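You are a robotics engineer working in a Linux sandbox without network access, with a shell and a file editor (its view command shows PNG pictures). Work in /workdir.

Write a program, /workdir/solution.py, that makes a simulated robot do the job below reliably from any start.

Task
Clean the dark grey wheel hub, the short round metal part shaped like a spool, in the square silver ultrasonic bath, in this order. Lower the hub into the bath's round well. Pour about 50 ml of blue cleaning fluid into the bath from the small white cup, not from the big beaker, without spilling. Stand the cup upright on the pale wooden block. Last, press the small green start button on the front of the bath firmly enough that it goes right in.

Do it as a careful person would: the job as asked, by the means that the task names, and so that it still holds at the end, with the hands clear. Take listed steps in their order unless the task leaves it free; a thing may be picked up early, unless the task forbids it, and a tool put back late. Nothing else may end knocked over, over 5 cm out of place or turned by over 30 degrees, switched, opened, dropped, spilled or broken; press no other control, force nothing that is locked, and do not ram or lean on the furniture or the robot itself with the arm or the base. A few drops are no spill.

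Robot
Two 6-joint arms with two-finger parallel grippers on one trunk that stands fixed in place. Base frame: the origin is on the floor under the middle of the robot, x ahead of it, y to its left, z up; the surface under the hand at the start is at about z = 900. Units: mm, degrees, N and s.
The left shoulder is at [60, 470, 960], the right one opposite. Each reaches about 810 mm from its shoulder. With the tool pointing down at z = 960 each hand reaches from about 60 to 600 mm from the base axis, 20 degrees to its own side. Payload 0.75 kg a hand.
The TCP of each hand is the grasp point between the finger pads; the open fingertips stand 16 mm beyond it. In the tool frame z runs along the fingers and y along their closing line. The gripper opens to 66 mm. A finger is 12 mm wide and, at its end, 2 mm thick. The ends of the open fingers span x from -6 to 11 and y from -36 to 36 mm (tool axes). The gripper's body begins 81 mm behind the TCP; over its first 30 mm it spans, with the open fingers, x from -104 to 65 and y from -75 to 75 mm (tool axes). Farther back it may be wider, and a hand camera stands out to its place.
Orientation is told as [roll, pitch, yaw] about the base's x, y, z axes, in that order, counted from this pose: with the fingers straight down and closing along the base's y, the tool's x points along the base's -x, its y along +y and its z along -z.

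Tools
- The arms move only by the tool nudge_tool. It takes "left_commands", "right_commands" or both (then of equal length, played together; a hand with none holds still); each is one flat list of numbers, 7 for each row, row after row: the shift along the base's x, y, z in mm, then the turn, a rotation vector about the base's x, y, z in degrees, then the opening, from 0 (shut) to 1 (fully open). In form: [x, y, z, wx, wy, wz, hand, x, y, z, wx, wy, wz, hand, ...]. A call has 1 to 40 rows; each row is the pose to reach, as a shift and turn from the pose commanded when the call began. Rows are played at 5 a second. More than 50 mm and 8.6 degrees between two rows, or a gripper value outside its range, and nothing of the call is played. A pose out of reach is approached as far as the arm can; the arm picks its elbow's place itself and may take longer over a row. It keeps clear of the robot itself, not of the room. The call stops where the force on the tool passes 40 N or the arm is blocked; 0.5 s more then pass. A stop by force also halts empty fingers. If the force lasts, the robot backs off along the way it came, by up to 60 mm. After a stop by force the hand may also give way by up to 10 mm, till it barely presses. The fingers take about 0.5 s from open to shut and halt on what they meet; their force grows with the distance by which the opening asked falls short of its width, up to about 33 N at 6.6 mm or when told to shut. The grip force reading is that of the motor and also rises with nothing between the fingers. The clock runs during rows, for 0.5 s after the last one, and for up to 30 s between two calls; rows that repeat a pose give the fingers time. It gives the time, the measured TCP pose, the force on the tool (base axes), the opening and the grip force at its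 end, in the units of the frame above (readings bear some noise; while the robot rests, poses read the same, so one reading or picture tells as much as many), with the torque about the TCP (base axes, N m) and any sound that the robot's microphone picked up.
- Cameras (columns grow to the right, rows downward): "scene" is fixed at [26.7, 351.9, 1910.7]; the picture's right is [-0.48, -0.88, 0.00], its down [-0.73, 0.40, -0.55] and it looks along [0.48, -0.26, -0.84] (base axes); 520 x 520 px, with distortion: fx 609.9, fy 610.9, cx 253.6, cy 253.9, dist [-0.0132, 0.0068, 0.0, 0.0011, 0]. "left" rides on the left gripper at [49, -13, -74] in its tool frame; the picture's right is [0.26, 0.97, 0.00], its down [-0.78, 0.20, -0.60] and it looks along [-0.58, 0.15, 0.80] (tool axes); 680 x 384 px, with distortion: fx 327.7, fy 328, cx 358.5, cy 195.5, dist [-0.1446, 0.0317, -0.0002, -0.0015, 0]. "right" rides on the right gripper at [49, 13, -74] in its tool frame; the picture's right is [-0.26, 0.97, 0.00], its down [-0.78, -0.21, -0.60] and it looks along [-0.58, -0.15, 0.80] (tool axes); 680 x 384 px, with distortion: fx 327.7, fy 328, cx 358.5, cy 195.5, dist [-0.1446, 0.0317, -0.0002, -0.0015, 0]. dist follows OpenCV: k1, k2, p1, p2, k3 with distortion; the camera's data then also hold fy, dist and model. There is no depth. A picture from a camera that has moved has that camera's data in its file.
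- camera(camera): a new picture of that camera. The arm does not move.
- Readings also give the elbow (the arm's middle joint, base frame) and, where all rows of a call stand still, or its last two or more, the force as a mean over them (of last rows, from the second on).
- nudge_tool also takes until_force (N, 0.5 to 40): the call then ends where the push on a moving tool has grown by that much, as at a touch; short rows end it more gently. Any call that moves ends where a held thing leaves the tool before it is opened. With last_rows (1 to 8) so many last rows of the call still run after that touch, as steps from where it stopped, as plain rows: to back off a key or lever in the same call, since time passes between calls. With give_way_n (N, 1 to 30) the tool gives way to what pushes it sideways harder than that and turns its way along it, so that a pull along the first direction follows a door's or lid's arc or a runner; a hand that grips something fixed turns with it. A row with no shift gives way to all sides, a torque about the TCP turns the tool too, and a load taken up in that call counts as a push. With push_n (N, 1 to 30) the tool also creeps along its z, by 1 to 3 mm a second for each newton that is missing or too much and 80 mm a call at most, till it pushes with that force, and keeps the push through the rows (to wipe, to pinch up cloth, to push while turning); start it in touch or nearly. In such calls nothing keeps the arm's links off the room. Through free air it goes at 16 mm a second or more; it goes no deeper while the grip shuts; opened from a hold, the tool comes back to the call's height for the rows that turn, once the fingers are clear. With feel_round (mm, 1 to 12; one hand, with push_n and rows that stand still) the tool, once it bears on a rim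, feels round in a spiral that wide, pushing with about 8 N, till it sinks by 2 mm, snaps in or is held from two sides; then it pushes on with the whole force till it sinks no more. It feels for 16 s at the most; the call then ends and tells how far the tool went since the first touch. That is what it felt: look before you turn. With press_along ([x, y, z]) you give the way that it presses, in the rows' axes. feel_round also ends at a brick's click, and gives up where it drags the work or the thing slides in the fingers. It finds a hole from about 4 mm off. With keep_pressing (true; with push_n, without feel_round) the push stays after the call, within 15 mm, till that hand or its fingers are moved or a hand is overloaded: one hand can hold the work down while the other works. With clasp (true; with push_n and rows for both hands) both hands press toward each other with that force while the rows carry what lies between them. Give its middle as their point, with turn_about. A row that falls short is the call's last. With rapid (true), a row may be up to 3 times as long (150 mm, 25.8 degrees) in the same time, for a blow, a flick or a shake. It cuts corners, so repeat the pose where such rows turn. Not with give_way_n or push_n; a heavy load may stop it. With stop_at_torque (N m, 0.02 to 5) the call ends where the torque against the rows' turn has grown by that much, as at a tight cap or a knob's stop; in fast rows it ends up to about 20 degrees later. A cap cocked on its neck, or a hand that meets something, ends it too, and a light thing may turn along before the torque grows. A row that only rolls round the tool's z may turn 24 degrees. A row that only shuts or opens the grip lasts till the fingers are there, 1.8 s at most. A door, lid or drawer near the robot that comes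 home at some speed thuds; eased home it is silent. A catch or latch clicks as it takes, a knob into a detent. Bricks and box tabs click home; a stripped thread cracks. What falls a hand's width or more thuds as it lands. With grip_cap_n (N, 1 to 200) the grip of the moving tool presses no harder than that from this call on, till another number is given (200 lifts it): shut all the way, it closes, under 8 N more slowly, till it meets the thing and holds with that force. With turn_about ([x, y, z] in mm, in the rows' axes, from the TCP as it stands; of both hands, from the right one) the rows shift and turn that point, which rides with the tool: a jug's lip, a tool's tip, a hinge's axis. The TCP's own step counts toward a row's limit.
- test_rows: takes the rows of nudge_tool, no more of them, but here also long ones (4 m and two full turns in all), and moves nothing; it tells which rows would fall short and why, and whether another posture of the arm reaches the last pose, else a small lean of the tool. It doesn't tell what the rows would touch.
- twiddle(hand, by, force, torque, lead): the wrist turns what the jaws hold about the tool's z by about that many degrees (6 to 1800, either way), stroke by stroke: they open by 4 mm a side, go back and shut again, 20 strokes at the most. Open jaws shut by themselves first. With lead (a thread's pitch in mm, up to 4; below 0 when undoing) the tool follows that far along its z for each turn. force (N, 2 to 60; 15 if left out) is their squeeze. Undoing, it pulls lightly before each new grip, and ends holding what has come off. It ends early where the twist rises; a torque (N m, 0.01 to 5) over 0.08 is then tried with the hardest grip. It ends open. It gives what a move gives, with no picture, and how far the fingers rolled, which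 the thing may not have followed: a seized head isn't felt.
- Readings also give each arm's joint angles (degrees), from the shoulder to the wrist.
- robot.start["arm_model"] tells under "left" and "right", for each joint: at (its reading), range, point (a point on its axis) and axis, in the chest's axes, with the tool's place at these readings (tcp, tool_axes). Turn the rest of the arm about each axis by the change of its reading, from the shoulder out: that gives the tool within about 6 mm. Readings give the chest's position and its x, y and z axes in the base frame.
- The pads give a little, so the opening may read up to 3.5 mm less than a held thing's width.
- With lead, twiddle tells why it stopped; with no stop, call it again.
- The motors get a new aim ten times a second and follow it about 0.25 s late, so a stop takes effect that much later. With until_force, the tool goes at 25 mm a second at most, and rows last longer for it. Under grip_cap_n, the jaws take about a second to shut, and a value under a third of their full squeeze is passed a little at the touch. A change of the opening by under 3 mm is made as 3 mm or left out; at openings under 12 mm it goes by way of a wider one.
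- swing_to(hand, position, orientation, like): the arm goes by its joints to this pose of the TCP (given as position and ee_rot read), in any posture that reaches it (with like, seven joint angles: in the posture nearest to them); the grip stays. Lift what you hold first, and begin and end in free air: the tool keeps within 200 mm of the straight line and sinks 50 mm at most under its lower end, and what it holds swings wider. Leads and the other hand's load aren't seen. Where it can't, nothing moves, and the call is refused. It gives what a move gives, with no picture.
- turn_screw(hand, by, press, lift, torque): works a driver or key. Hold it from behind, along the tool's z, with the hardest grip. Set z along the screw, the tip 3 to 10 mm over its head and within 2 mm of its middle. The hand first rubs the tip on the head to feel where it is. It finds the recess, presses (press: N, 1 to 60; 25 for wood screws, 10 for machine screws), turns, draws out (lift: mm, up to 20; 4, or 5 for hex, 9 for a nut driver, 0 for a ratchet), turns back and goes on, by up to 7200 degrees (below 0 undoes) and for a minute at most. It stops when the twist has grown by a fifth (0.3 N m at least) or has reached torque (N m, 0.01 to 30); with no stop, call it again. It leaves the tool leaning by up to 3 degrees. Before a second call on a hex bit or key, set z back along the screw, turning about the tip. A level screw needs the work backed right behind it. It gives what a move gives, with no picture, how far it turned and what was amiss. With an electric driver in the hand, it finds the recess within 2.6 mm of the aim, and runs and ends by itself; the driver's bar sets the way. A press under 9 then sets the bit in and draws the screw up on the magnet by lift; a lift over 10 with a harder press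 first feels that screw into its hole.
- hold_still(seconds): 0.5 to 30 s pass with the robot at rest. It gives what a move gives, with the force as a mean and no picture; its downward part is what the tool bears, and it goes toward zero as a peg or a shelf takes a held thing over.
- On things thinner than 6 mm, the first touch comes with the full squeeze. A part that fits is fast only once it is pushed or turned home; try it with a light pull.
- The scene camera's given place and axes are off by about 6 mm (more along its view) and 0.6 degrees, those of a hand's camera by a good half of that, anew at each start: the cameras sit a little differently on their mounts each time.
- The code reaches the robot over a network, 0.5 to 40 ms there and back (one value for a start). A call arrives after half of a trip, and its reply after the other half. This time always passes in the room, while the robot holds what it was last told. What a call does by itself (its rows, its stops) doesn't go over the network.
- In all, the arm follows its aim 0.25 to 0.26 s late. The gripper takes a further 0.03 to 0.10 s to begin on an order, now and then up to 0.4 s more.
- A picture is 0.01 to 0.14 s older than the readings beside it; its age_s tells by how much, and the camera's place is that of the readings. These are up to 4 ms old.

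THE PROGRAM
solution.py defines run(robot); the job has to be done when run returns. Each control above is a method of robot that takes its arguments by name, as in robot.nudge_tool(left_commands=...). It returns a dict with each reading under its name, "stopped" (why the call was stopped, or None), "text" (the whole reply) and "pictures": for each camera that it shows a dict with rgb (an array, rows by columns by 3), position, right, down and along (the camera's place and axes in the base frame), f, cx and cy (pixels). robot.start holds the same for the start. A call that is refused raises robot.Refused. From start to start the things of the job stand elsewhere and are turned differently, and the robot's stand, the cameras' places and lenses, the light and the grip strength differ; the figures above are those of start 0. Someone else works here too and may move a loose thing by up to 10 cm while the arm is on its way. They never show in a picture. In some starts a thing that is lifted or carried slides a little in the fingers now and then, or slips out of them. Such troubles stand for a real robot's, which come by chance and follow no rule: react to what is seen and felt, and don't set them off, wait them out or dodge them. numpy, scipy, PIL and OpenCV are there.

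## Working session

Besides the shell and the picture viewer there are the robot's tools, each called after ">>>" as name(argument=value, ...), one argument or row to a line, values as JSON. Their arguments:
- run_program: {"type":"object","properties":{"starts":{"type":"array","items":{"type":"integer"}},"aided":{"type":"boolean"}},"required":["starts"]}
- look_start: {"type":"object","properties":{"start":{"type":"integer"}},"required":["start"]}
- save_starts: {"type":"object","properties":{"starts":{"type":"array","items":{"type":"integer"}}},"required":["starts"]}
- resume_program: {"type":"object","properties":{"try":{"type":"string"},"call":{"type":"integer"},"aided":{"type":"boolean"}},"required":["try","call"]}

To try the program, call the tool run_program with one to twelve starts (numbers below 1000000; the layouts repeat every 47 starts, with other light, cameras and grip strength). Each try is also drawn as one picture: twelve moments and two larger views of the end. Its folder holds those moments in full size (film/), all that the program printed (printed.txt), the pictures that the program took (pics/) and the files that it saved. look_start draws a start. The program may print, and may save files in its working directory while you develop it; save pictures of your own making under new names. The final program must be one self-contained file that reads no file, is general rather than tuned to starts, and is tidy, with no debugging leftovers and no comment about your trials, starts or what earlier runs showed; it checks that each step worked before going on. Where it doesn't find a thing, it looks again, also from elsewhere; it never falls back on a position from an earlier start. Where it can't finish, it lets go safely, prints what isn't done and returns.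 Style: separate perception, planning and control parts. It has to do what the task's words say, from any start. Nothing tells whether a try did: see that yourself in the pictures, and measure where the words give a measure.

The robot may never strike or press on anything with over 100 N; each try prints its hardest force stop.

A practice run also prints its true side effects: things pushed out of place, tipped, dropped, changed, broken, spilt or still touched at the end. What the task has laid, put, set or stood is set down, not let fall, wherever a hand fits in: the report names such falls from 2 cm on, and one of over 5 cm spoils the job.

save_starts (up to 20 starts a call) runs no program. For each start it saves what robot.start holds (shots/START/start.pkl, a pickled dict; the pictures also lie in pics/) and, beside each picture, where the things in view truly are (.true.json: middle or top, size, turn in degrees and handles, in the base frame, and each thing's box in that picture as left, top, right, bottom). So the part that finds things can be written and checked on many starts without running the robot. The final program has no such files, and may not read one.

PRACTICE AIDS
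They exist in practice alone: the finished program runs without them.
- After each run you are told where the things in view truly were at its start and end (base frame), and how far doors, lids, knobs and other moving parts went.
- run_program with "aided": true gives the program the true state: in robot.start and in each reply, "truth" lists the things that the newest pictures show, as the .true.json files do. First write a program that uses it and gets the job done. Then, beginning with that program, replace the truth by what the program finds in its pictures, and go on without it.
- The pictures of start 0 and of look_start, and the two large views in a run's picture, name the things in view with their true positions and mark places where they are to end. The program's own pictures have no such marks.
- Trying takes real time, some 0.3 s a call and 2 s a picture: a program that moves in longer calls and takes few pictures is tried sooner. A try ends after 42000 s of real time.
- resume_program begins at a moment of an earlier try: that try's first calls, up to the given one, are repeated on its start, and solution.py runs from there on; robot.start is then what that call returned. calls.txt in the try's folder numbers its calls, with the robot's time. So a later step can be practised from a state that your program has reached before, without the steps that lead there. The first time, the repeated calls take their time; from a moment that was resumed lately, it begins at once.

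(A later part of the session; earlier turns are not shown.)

```bash
cd /workdir && cat src/b_percep.py
```

```text
# ----------------------------------------------------------------------------
# Perception: pictures
# ----------------------------------------------------------------------------

# Colour mixes in which the inner side of an edge is the higher one.
BRIGHT, DARK, WOOD, GREEN, EITHER = range(5)
MIXES = np.array([[0.33, 0.34, 0.33], [-0.33, -0.34, -0.33], [1.2, 0.0, -0.9],
                  [-1.0, 2.0, -1.0], [0.33, 0.34, 0.33]], np.float32)
FAINT_EDGE = 0.02
NOISE_FLOOR = 25.0


class View:
    """A picture with its camera's model and a mask of what the fingers hide."""

    def __init__(self, picture):
        self.rgb = np.asarray(picture["rgb"], np.float32)
        self.smooth = cv2.GaussianBlur(self.rgb, (0, 0), 0.7)
        u, _, v = np.linalg.svd(np.array([picture[k] for k in ("right", "down", "along")], float).T)
        self.pose = Pose(np.array(picture["position"], float), u @ v)
        self.focal = np.array([picture["f"], picture.get("fy", picture["f"])], float)
        self.centre = np.array([picture["cx"], picture["cy"]], float)
        self.dist = [float(k) for k in picture.get("dist", [0.0] * 5)]
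        self.free = np.zeros(self.rgb.shape[:2], np.uint8)
        self.free[3:-3, 3:-3] = 1

    def project(self, points):
        seen = self.pose.local(points)
        depth = np.maximum(seen[..., 2], 1.0)
        x, y = np.clip(seen[..., 0] / depth, -3, 3), np.clip(seen[..., 1] / depth, -3, 3)
        k1, k2, p1, p2, k3 = self.dist
        r = x * x + y * y
        gain = 1 + r * (k1 + r * (k2 + r * k3))
        return np.stack([x * gain + 2 * p1 * x * y + p2 * (r + 2 * x * x),
                         y * gain + p1 * (r + 2 * y * y) + 2 * p2 * x * y], -1) * self.focal + self.centre

    def index(self, pixels):
        """Rows and columns; pixels off the picture go to its masked border."""
        rows, columns = self.free.shape
        return (np.clip(pixels[..., 1] + 0.5, 0, rows - 1).astype(int),
                np.clip(pixels[..., 0] + 0.5, 0, columns - 1).astype(int))

    def shows(self, pixels):
        return self.free[self.index(pixels)] > 0

    def hide(self, points):
        """Masks the convex hull of these points."""
        hull = cv2.convexHull(np.clip(self.project(points), -5000, 5000).astype(np.int32))
        cv2.fillConvexPoly(self.free, hull, 0)

    def scale(self, point):
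        """Pixels per mm at this point."""
        return self.focal[0] / max(length(point - self.pose.at), 40.0)

    def sample(self, pixels):
        """RGB at fractional pixels."""
        where = [pixels[..., 1], pixels[..., 0]]
        return np.stack([map_coordinates(self.smooth[..., k], where, order=1, mode="nearest")
                         for k in range(3)], -1)

    def edge_directions(self, mix, blur):
        """The gradient of a colour mix as complex numbers, of size 1 at clear edges."""
        tone = cv2.GaussianBlur(np.log(self.smooth + NOISE_FLOOR) @ MIXES[mix], (0, 0), blur)
        rows, columns = np.gradient(tone)
        gradient = (columns + 1j * rows) * math.hypot(blur, 1.0)
        return (gradient / np.hypot(np.abs(gradient), 2 * FAINT_EDGE) * self.free).astype(np.complex64)


# ----------------------------------------------------------------------------
# Perception: outlines
#
# An outline is an array with a row for each sample of a visible edge: the
# point, the edge's direction (inner side to the left, as seen) and the colour
# mix.  The functions take the camera's place in the thing's own frame, whose
# origin is the middle of its foot.
# ----------------------------------------------------------------------------

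def ring(radius, z, mix, count=36):
    angles = (np.arange(count) + 0.5) * 2 * np.pi / count
    c, s, one = np.cos(angles), np.sin(angles), np.ones(count)
    return np.c_[radius * c, radius * s, z * one, -s, c, 0 * one, mix * one]


def line(start, end, mix, count):
    start, end = np.array(start, float), np.array(end, float)
    shares = (np.arange(count)[:, None] + 1.0) / (count + 1)
    return np.c_[start + shares * (end - start), np.tile(unit(end - start), (count, 1)), np.full(count, mix)]


def reversed_edge(edge):
    return edge * [1, 1, 1, -1, -1, -1, 1]


def facing(edge, eye, taper=0.0):
    """Which samples of a ring lie on the side of a cone that faces the eye."""
    normals = np.c_[unit(edge[:, :2]), np.full(len(edge), -taper)]
    return ((eye - edge[:, :3]) * normals).sum(1) > 0


def cone_sides(foot_radius, foot_z, top_radius, top_z, eye, mix, count):
    """The two straight edges that a cone shows."""
    radius_at_eye = foot_radius + (top_radius - foot_radius) * (eye[2] - foot_z) / (top_z - foot_z)
    if radius_at_eye >= length(eye[:2]):
        return np.zeros((0, 7))
    half = math.degrees(math.acos(max(radius_at_eye / length(eye[:2]), -1.0)))
    right, left = (about_z(bearing_of(eye) + a)[:, 0] for a in (half, -half))
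    return np.vstack([line(right * foot_radius + UP * foot_z, right * top_radius + UP * top_z, mix, count),
                      line(left * top_radius + UP * top_z, left * foot_radius + UP * foot_z, mix, count)])


def passes_at(points, eye, z):
    """How far from the axis the sight lines of points cross a height; inf if they do not."""
    share = (z - points[:, 2]) / np.maximum(eye[2] - points[:, 2], 1e-6)
    radius = np.linalg.norm(points[:, :2] + share[:, None] * (eye[:2] - points[:, :2]), axis=1)
    return np.where((share > 1e-6) & (share < 1), radius, np.inf)


def hub_outline(eye):
    flange, under = ring(HUB_RADIUS, 42.0, EITHER, 48), ring(HUB_RADIUS, 38.0, EITHER)
    foot = ring(HUB_RADIUS, 4.0, EITHER)
    shoulder, seat = ring(22.0, HUB_SHOULDER_Z, EITHER, 24), ring(BEARING_RADIUS, HUB_SHOULDER_Z, EITHER, 20)
    outline = np.vstack([
        flange, under[facing(under, eye)], foot, shoulder[facing(shoulder, eye)], seat[facing(seat, eye)],
        cone_sides(21.0, 6.0, 21.0, 36.0, eye, EITHER, 5),
        ring(BEARING_RADIUS, HUB_TOP_Z, EITHER, 20), ring(13.3, HUB_TOP_Z, DARK, 24),
        ring(9.2, HUB_TOP_Z, BRIGHT, 14), ring(6.5, HUB_TOP_Z, DARK, 16)])
    for radius, z in ((21.0, 14), (21.0, 26), (HUB_RADIUS, 38), (HUB_RADIUS, 42), (22.0, HUB_SHOULDER_Z),
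                      (BEARING_RADIUS, 50), (BEARING_RADIUS, HUB_TOP_Z)):
        outline = outline[passes_at(outline, eye, z) > radius - 0.3]
    return outline


def vessel_outline(eye, foot_radius, rim_radius, height):
    taper = (rim_radius - foot_radius) / height
    rim, foot = ring(rim_radius, height, BRIGHT, 72), ring(foot_radius, 0.0, EITHER)
    near = facing(rim, eye, taper)
    rim[near, 6] = EITHER
    return np.vstack([rim[~near], rim[near][::2], foot[facing(foot, eye, taper)],
                      cone_sides(foot_radius, 0.0, rim_radius, height, eye, EITHER, 12)])


def cup_outline(eye):
    return vessel_outline(eye, CUP_FOOT_RADIUS, CUP_RIM_RADIUS, CUP_HEIGHT)


def beaker_outline(eye):
    return vessel_outline(eye, BEAKER_FOOT_RADIUS, BEAKER_RIM_RADIUS, BEAKER_HEIGHT)


def box_sides(half, eye):
    """For each side of a box, counter-clockwise from the -x side: its two foot corners and if it shows."""
    corners = np.array([[-1, 1, 0], [-1, -1, 0], [1, -1, 0], [1, 1, 0]]) * [half[0], half[1], 0.0]
    pairs = zip(corners, np.roll(corners, -1, 0))
    return [(a, b, np.dot(eye - a, np.cross(b - a, UP)) > 0) for a, b in pairs]


def block_outline(eye):
    sides, top, edges = box_sides(BLOCK_HALF, eye), UP * BLOCK_HEIGHT, []
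    for k, (a, b, shows) in enumerate(sides):
        count = int(length(b - a) / 7)
        edges.append(line(a + top, b + top, BRIGHT if shows else WOOD, count))
        if shows:
            edges.append(line(a, b, WOOD, count // 2))
        if shows != sides[k - 1][2]:
            edges.append(line(a + top, a, WOOD, 3) if shows else line(a, a + top, WOOD, 3))
    return np.vstack(edges)


def button_outline(eye):
    """In the bath's frame."""
    seat = Pose(np.r_[PANEL_X, BUTTON[1:]], about_y(-90))
    eye, proud = seat.local(eye), PANEL_X - BUTTON[0] - 1
    face, foot = ring(BUTTON_RADIUS - 0.3, proud, GREEN, 24), ring(BUTTON_RADIUS, 0.0, GREEN, 24)
    outline = np.vstack([face[~facing(face, eye)], foot[facing(foot, eye)]])
    return np.c_[seat.place(outline[:, :3]), outline[:, 3:6] @ seat.axes.T, outline[:, 6]]


def bath_outline(eye):
    """The bath's front faces its own -x."""
    sides, top, edges = box_sides((BATH_HALF, BATH_HALF), eye), UP * BATH_TOP_Z, []
    above = eye[2] > BATH_HEIGHT + 10
    if above:
        floor = ring(WELL_FLOOR_RADIUS, WELL_FLOOR_Z, EITHER, 30)
        edges += [ring(WELL_RADIUS, BATH_HEIGHT, EITHER, 48), floor[passes_at(floor, eye, BATH_HEIGHT) < WELL_RADIUS - 3]]
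    for k, (a, b, shows) in enumerate(sides):
        if shows or above:
            edges.append(line(a + top, b + top, DARK if k == 0 and shows and above else EITHER, 20 if k == 0 else 12))
        if shows or sides[k - 1][2]:
            edges.append(line(a + top / 2, a + top, EITHER, 6))
    if sides[0][2]:
        (right, left), (low, high) = DISPLAY_Y, DISPLAY_Z
        corners = [(PANEL_X, y, z) for y, z in ((left, low), (right, low), (right, high), (left, high))]
        edges += [line(corners[k - 1], corners[k], GREEN, 8 if k % 2 else 4) for k in range(4)]
        edges += [line((PANEL_X + 1.5, BATH_HALF, 5.5), (PANEL_X + 1.5, -BATH_HALF, 5.5), BRIGHT, 14), button_outline(eye)]
    return np.vstack(edges)


def colours_at(view, pose, points):
    pixels = view.project(pose.place(points))
    return view.sample(pixels[view.shows(pixels)])


def any_colour(view, pose):
    return 1.0


def wood_colour(view, pose):
    """How much of the block's top is pale yellow."""
    shares = np.linspace(-0.85, 0.85, 7)
    points = [(x * BLOCK_HALF[0], y * BLOCK_HALF[1], BLOCK_HEIGHT) for x in shares for y in shares]
    red, green, blue = colours_at(view, pose, points).T
    return float(np.mean((blue < 0.85 * red) & (green > 0.66 * red) & (red > 110))) if len(red) else 0.0


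def white_rim(radius, height):
    def share(view, pose):
        colours = colours_at(view, pose, ring(radius - 1.5, height - 0.5, BRIGHT)[:, :3])
        white = (colours.min(1) > 0.7 * colours.max(1)) & (colours.max(1) > 80)
        return float(white.mean()) if len(white) else 0.0
    return share


@dataclass(frozen=True)
class Shape:
    name: str
    outline: object
    height: float
    grain: float  # step of the search for it
    colour: object = any_colour
    yaws: tuple = (0.0,)

    @property
    def pivot(self):
        return UP * self.height


HUB = Shape("hub", hub_outline, HUB_TOP_Z, 3.0)
CUP = Shape("cup", cup_outline, CUP_HEIGHT, 5.0, white_rim(CUP_RIM_RADIUS, CUP_HEIGHT))
BEAKER = Shape("beaker", beaker_outline, BEAKER_HEIGHT, 7.0, white_rim(BEAKER_RIM_RADIUS, BEAKER_HEIGHT))
BLOCK = Shape("block", block_outline, BLOCK_HEIGHT, 9.0, wood_colour, tuple(range(0, 180, 10)))
BATH = Shape("bath", bath_outline, BATH_HEIGHT, 9.0, any_colour, tuple(range(-48, 49, 6)))


# ----------------------------------------------------------------------------
# Perception: finding and fitting
# ----------------------------------------------------------------------------

@dataclass(frozen=True)
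class Sighting:
    pose: Pose
    support: float = 0.0  # share of the outline in view that has an edge under it
    in_view: float = 0.0  # share of the outline that the picture can show
    doubt: np.ndarray = None  # how far the pose may be off in each of its six freedoms

    @property
    def evidence(self):
        return self.support * math.sqrt(self.in_view)


def trace(view, pose, outline):
    """The outline's pixels and its inward normals there."""
    pixels = view.project(pose.place(outline[:, :3]))
    along = unit(view.project(pose.place(outline[:, :3] + 0.1 * outline[:, 3:6])) - pixels)
    return pixels, np.c_[along[:, 1], -along[:, 0]]


def nearest_edges(view, pixels, normals, mixes, reach):
    """Along each normal, the offset in pixels and the strength of the likeliest edge."""
    steps = np.arange(-math.ceil(reach) - 1, math.ceil(reach) + 1.1, 0.5)
    places = pixels[:, None] + steps[None, :, None] * normals[:, None]
    colours = view.sample(places)
    tones = (colours * MIXES[mixes][:, None]).sum(2) / (colours.mean((1, 2))[:, None] + NOISE_FLOOR)
    slopes = (tones[:, 4:] - tones[:, :-4]) / 2
    slopes[mixes == EITHER] = np.abs(slopes[mixes == EITHER])
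    steps = steps[2:-2]
    peaks = np.zeros_like(slopes, bool)
    peaks[:, 1:-1] = (slopes[:, 1:-1] >= slopes[:, :-2]) & (slopes[:, 1:-1] > slopes[:, 2:])
    peaks &= view.shows(places[:, 2:-2])
    merit = np.sqrt(np.maximum(slopes, 0)) * peaks * np.exp(-(steps / reach) ** 2)
    best, rows = np.clip(merit.argmax(1), 1, len(steps) - 2), np.arange(len(pixels))
    before, at, after = (slopes[rows, best + k] for k in (-1, 0, 1))
    fraction = np.clip(0.5 * (after - before) / np.maximum(2 * at - before - after, 1e-6), -0.5, 0.5)
    return steps[best] + 0.5 * fraction, np.where(merit.max(1) > 0, at, 0.0)


def fit(view, outline_of, pivot, guess, spread, reach):
    """Moves a pose till its outline lies on the picture's edges.

    spread is how far the guess may be off in each of its six freedoms (mm and
    degrees), reach how far from the outline edges are looked for at first (pixels).
    """
    six, spread = np.zeros(6), np.array(spread, float)
    for span in [max(reach * 0.7 ** k, 2.0) for k in range(8)]:
        pose = guess.nudged(six, pivot)
        outline = outline_of(pose.local(view.pose.at))
        pixels, normals = trace(view, pose, outline)
        shown = view.shows(pixels)
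        if shown.sum() < 12:
            return Sighting(pose, doubt=spread)
        outline, pixels, normals = outline[shown], pixels[shown], normals[shown]
        offsets, strengths = nearest_edges(view, pixels, normals, outline[:, 6].astype(int), span)
        slopes = np.stack([((view.project(guess.nudged(six + 0.05 * step, pivot).place(outline[:, :3])) - pixels)
                            * normals).sum(1) / 0.05 for step in np.eye(6)], 1)
        trust, change = np.clip(strengths / FAINT_EDGE - 0.5, 0, 1.5), np.zeros(6)
        for width in (span, span / 2, span / 3, span / 3):
            weights = 0.3 * trust / (1 + ((offsets - slopes @ change) / width) ** 2) ** 2
            covariance = np.linalg.inv((slopes.T * weights) @ slopes + np.diag(spread ** -2))
            change = covariance @ ((slopes.T * weights) @ offsets - six * spread ** -2)
        six += change
    tolerance = np.clip(0.35 * view.scale(pose.place(pivot)), 1.0, 1.6)
    hits = (np.abs(offsets - slopes @ change) < tolerance) * np.clip(strengths / FAINT_EDGE - 0.5, 0, 1)
    return Sighting(guess.nudged(six, pivot), float(hits.mean()), float(shown.mean()), np.sqrt(np.diag(covariance)))


def candidates(view, shape, low, high, heights, yaws, count):
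    """The upright poses in a rectangle whose outlines best follow the picture's edges."""
    blur = max(0.4 * shape.grain * view.scale(np.r_[(low + high) / 2, heights[0] + shape.height]), 0.5)
    fields = {}
    tile = int(100 / shape.grain)
    xs, ys = (np.arange(a, b + 1, shape.grain) for a, b in zip(low, high))
    scores = np.zeros((len(heights), len(yaws), len(xs), len(ys)), np.float32)
    for h, w, i, j in np.ndindex(len(heights), len(yaws), -(-len(xs) // tile), -(-len(ys) // tile)):
        part = (slice(i * tile, (i + 1) * tile), slice(j * tile, (j + 1) * tile))
        grid = np.stack(np.meshgrid(xs[part[0]], ys[part[1]], [heights[h]], indexing="ij"), -1)[:, :, 0]
        middle = standing(*grid.mean((0, 1)), yaws[w])
        outline = shape.outline(middle.local(view.pose.at))[::2]
        normals = trace(view, middle, outline)[1] @ [1, -1j]
        rows, columns = view.index(view.project(grid[:, :, None] + outline[:, :3] @ middle.axes.T))
        for mix in np.unique(outline[:, 6]).astype(int):
            if mix not in fields:
                fields[mix] = view.edge_directions(mix, blur)
            chosen = outline[:, 6] == mix
            agreement = fields[mix][rows[..., chosen], columns[..., chosen]] * normals[chosen]
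            merit = (agreement ** 2).real if mix == EITHER else agreement.real
            scores[h, w, part[0], part[1]] += merit.sum(2) / len(outline)
    poses = []
    for _ in range(count):
        h, w, i, j = np.unravel_index(scores.argmax(), scores.shape)
        poses.append(standing(xs[i], ys[j], heights[h], yaws[w]))
        scores[:, :, max(i - 2, 0):i + 3, max(j - 2, 0):j + 3] = -1
    return poses


SCENE_SPREAD = (50, 50, 1.5, 0.3, 0.3, 20)
HAND_SPREAD = (50, 50, 12, 3, 3, 20)
HELD_SPREAD = (4, 4, 4, 5, 5, 0.1)
SEEN, SURELY_SEEN = 0.45, 0.8  # bounds for a sighting's support


def refine(view, shape, guess, spread, reach):
    sighting = fit(view, shape.outline, shape.pivot, guess, spread, reach)
    return replace(sighting, support=sighting.support * min(1.0, shape.colour(view, sighting.pose) / 0.8))


def search(view, shape, low, high, heights, spread, yaws=None):
    """The best sighting of a thing that stands in a rectangle at one of these heights."""
    guesses = candidates(view, shape, np.array(low, float), np.array(high, float), heights, yaws or shape.yaws, 6)
    sightings = [refine(view, shape, guess, spread, 1.5 + 1.2 * shape.grain * view.scale(guess.place(shape.pivot)))
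                 for guess in guesses]
    return best_seen(sightings)


def best_seen(sightings):
    return max(sightings, key=lambda sighting: sighting.evidence)


def locate(view, shape, believed, around, spread, yaws=None):
    """A sighting of a standing thing where it is believed to be or, failing that, within some mm of there."""
    sighting = refine(view, shape, believed, spread, 2 + 6 * view.scale(believed.place(shape.pivot)))
    if sighting.support > SURELY_SEEN and sighting.pose.lean < 3.0:
        return sighting
    heights = believed.at[2] + (np.array([0.0, -1.5, 1.5]) * spread[2] if spread[2] > 5 else np.zeros(1))
    return best_seen([sighting, search(view, shape, believed.at[:2] - around, believed.at[:2] + around, heights, spread, yaws)])


def locate_held(view, shape, tool, grip):
    """A sighting of a thing in the hand, which may have slid down or swung about the fingers' closing line."""
    believed, best = tool @ grip.inverse(), None
    for drop, swing in itertools.product((0, 5), (0, 9, -9, 18, -18)):
        guess = believed.nudged(np.r_[-drop * UP, swing * tool.axes[:, 1]], grip.at)
        sighting = refine(view, shape, guess, HELD_SPREAD, 4 * view.scale(guess.place(shape.pivot)))
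        if best is None or sighting.support > best.support + 0.03:
            best = sighting
        if best.support > SURELY_SEEN - 0.1:
            break
    return best


# ----------------------------------------------------------------------------
# Perception: the hand in its own camera
# ----------------------------------------------------------------------------

FULL_OPENING = 66.0
FINGER_TIP_X, FINGER_TIP_Z = (-2.0, 8.5), 16.0
# Corners of a finger in the tool frame, with y counted from its tip's inner face.
FINGER_BLADE = np.array([[-2, 0, 16], [8.5, 0, 16], [8.5, 2.5, 16], [-19.5, 4.6, -35], [21, 4.6, -35],
                         [21.5, 19, -35], [-19.5, 19, -35]], float)
FINGER_ROOT = np.array([[x, y, z] for y in (1.5, 34.0) for x, z in ((24.5, -38), (29, -48), (29, -62), (-26, -52))])


def finger_points(corners, side, opening):
    return (corners + [0, opening / 2, 0]) * [1, side, 1]


def fingers_outline(opening):
    corners = np.array([[-19.5, 5.0, -35], [-2, 0.4, 16], [8.5, 0.4, 16], [8, 2.3, 16], [17, 13, -20]])
    edges = []
    for side in (1, -1):
        a, b, c, d, e = finger_points(corners, side, opening)
        edge = np.vstack([line(a, b, DARK, 24), line(b, c, DARK, 7), line(d, e, DARK, 20)])
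        edges.append(reversed_edge(edge) if side > 0 else edge)
    return np.vstack(edges)


def true_mount(view, tool, opening):
    """Where the camera truly sits on the hand, judged by the open fingers; None if they are unclear."""
    outline, pivot = fingers_outline(opening), tool.local(view.pose.at)
    starts = [tool.shifted(tool.axes @ shift) for shift in np.vstack([np.zeros(3), 5 * np.eye(3), -5 * np.eye(3)])]
    best = max((fit(view, lambda eye: outline, pivot, start, (6, 6, 6, 0.35, 0.35, 0.35), 14) for start in starts),
               key=lambda sighting: sighting.support)
    return best.pose.inverse() @ view.pose if best.support > 0.55 else None


def hide_fingers(view, tool, opening):
    for side in (1, -1):
        for corners in (FINGER_BLADE, FINGER_ROOT):
            view.hide(tool.place(finger_points(corners, side, opening)))
    view.free = cv2.erode(view.free, np.ones((7, 7), np.uint8))


# ----------------------------------------------------------------------------
# Perception: the fluid in the cup
# ----------------------------------------------------------------------------

def cup_bore(z):
    """The cup's inner radius at a height."""
    return CUP_FOOT_RADIUS - CUP_WALL + (CUP_RIM_RADIUS - CUP_FOOT_RADIUS) * z / CUP_HEIGHT


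def cup_lining():
    """Points that cover the inside of the cup."""
    wall = [ring(cup_bore(z), z, 0, 120)[:, :3] for z in np.arange(CUP_FLOOR + 0.5, CUP_HEIGHT - 1, 0.5)]
    floor = [ring(r, CUP_FLOOR, 0, int(4 * r) + 1)[:, :3] for r in np.arange(0.5, cup_bore(0), 1.0)]
    return np.vstack(wall + floor)


def fluid_volume(up, level):
    """The ml in the cup below the plane up . point = level, in the cup's frame."""
    slices = np.linspace(CUP_FLOOR, CUP_HEIGHT, 137)
    z = (slices[1:] + slices[:-1]) / 2
    radius = cup_bore(z)
    chord = np.clip((level - up[2] * z) / max(length(up[:2]), 1e-6) / radius, -1, 1)
    areas = radius ** 2 * (np.pi - np.arccos(chord) + chord * np.sqrt(1 - chord ** 2))
    return float(areas.sum() * (slices[1] - slices[0]) / 1000)


def volume_kept(tilt):
    """The ml that stay in the cup at this tilt."""
    up = about_y(-tilt) @ UP
    return fluid_volume(up, up @ [cup_bore(CUP_HEIGHT), 0, CUP_HEIGHT])


def tilt_keeping(volume):
    tilts = np.arange(95.0, 0.0, -1.0)
    return float(np.interp(volume, [volume_kept(tilt) + 1e-6 * (95 - tilt) for tilt in tilts], tilts))


@dataclass(frozen=True)
class Fluid:
    up: np.ndarray  # normal of its surface in the cup's frame
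    level: float
    misfit: float  # share of the cup's inside that looks otherwise

    @property
    def volume(self):
        return fluid_volume(self.up, self.level)

    @property
    def tilt(self):
        return math.degrees(math.acos(np.clip(self.up[2], -1, 1)))


def measure_fluid(view, cup, up, up_spread):
    """Fits the plane that parts the cup's dark blue inside from its white inside; None if that is hidden.

    up is the expected normal in the cup's frame, up_spread how many degrees it may be off.
    """
    points = cup_lining()
    pixels = view.project(cup.place(points))
    seen = view.shows(pixels) & (passes_at(points, cup.local(view.pose.at), CUP_HEIGHT) < cup_bore(CUP_HEIGHT) - 2)
    if seen.sum() < 500:
        return None
    points, red = points[seen], view.sample(pixels[seen])[:, 0]
    wet = np.clip((0.55 - red / max(np.percentile(red, 85), 80.0)) / 0.3, 0, 1)
    heights = points @ up
    order = np.argsort(heights)
    level = heights[order][np.cumsum(wet[order] - 0.5).argmax()]
    across = np.linalg.svd(up[None])[2][1:]

    def plane(x):
        return unit(up + np.radians(x[:2]) @ across), x[2]

    def errors(x, softness):
        normal, height = plane(x)
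        return np.r_[0.5 + 0.5 * np.tanh((height - points @ normal) / softness) - wet, 0.5 * x[:2] / up_spread]

    x = np.array([0.0, 0.0, level])
    for softness in (3.0, 0.8):
        x = least_squares(errors, x, args=(softness,)).x
    return Fluid(*plane(x), float(np.mean(np.abs(errors(x, 0.8)[:-2]) > 0.6)))


def shore_of(fluid):
    """The edge of the fluid on the cup's wall."""
    edge, widening = ring(1.0, 0.0, DARK, 60), cup_bore(1.0) - cup_bore(0.0)
    slopes = edge[:, :2] @ fluid.up[:2]
    edge[:, 2] = (fluid.level - cup_bore(0.0) * slopes) / (fluid.up[2] + widening * slopes)
    edge[:, :2] *= cup_bore(edge[:, 2:3])
    edge[:, 3:6] = unit(np.roll(edge[:, :3], -1, 0) - np.roll(edge[:, :3], 1, 0))
    return edge[(edge[:, 2] > CUP_FLOOR + 1) & (edge[:, 2] < CUP_HEIGHT - 2)]


def filled_cup(view, pose, held):
    """Sharpens the cup's pose by its fluid's edge; gives that pose and the fluid, if any is seen."""
    for up_spread in (5.0, 2.0, 1.5) if held else (10.0, 1.0, 0.3):
        fluid = measure_fluid(view, pose, pose.axes[2] if held else UP, up_spread)
        if fluid is None:
            return pose, None
        shore = shore_of(fluid)

        def outline(eye):
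            return np.vstack([cup_outline(eye), shore[passes_at(shore, eye, CUP_HEIGHT) < cup_bore(CUP_HEIGHT) - 1]])

        pose = fit(view, outline, CUP.pivot, pose, HELD_SPREAD if held else HAND_SPREAD, 6).pose
    return pose, fluid
```

```bash
cd /workdir && ls dev && cat dev/build.py && cat dev/dry.py && ls dev/*.py | xargs wc -l && ls runs 2>/dev/null | tail -30; ls
```

```text
base.py
build.py
cal_bath.py
dbg.py
devlib.py
dry.py
e1.py
e2.py
e3.py
fine.py
force.py
fric.py
held.py
kchk.py
kin.py
leads.py
m1.py
m2.py
m3.py
m4.py
m5.py
mk.sh
mont.py
mv.py
mvs.py
rows.py
scn.py
show.py
t2.py
t3.py
t_plan.py
t_press.py
t_scene.py
vis.py
x_calm.py
x_hub.py
x_ik.py
x_pour.py
x_press.py
x_stop.py
x_watch.py
zoom.py
import sys,glob,base64,pickle
# usage: build.py [final] [extra.py ...] [ckpt.pkl]
args=sys.argv[1:]; final='final' in args
parts=[open(f).read() for f in sorted(glob.glob('/workdir/src/*.py'))]
if final:
    text='\n\n'.join(parts); text=''.join(l for l in text.splitlines(True) if '# DEV' not in l)
else:
    text='\n\n'.join(parts+[open('/workdir/dev/devlib.py').read()]+[open(a).read() for a in args if a.endswith('.py')])
    ck=[a for a in args if a.endswith('.pkl')]
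    if ck:
        b=open(ck[0],'rb').read(); print('call',pickle.loads(b)['calls'])
        text+='\ndef run(robot):\n    resumed(dev_restore(robot,%r))\n'%base64.b64encode(b).decode()
    text+='''
_run = run
def run(robot):
    try: _run(Counted(robot))
    finally: dev_dump()
'''
open('/workdir/solution.py','w').write(text)
compile(text,'solution.py','exec')
DEV_DRY = True
   39 dev/base.py
   20 dev/build.py
   59 dev/cal_bath.py
   31 dev/dbg.py
   68 dev/devlib.py
    1 dev/dry.py
   19 dev/e1.py
   38 dev/e2.py
   18 dev/e3.py
   12 dev/fine.py
   22 dev/force.py
    6 dev/fric.py
    7 dev/held.py
    9 dev/kchk.py
   41 dev/kin.py
   10 dev/leads.py
   39 dev/m1.py
   36 dev/m2.py
   17 dev/m3.py
   10 dev/m4.py
   48 dev/m5.py
   11 dev/mont.py
   17 dev/mv.py
    7 dev/mvs.py
    7 dev/rows.py
    8 dev/scn.py
   10 dev/show.py
    7 dev/t2.py
   11 dev/t3.py
   27 dev/t_plan.py
   14 dev/t_press.py
   14 dev/t_scene.py
   20 dev/vis.py
   16 dev/x_calm.py
   21 dev/x_hub.py
   17 dev/x_ik.py
   11 dev/x_pour.py
   18 dev/x_press.py
   24 dev/x_stop.py
    6 dev/x_watch.py
    7 dev/zoom.py
  823 total
007_start0
008_start0
009_start0
010_start0
010_start1
010_start2
010_start3
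011_start1
011_start2
012_start2
013_start2
014_start0
014_start2
015_start1
015_start2
016_start1
016_start4
016_start5
016_start6
016_start7
017_start1
017_start2
017_start3
018_start0
018_start1
018_start4
018_start5
018_start6
018_start7
019_start7
dev
old
pics
runs
shots
solution.py
src
start0
tab.py
viz
```

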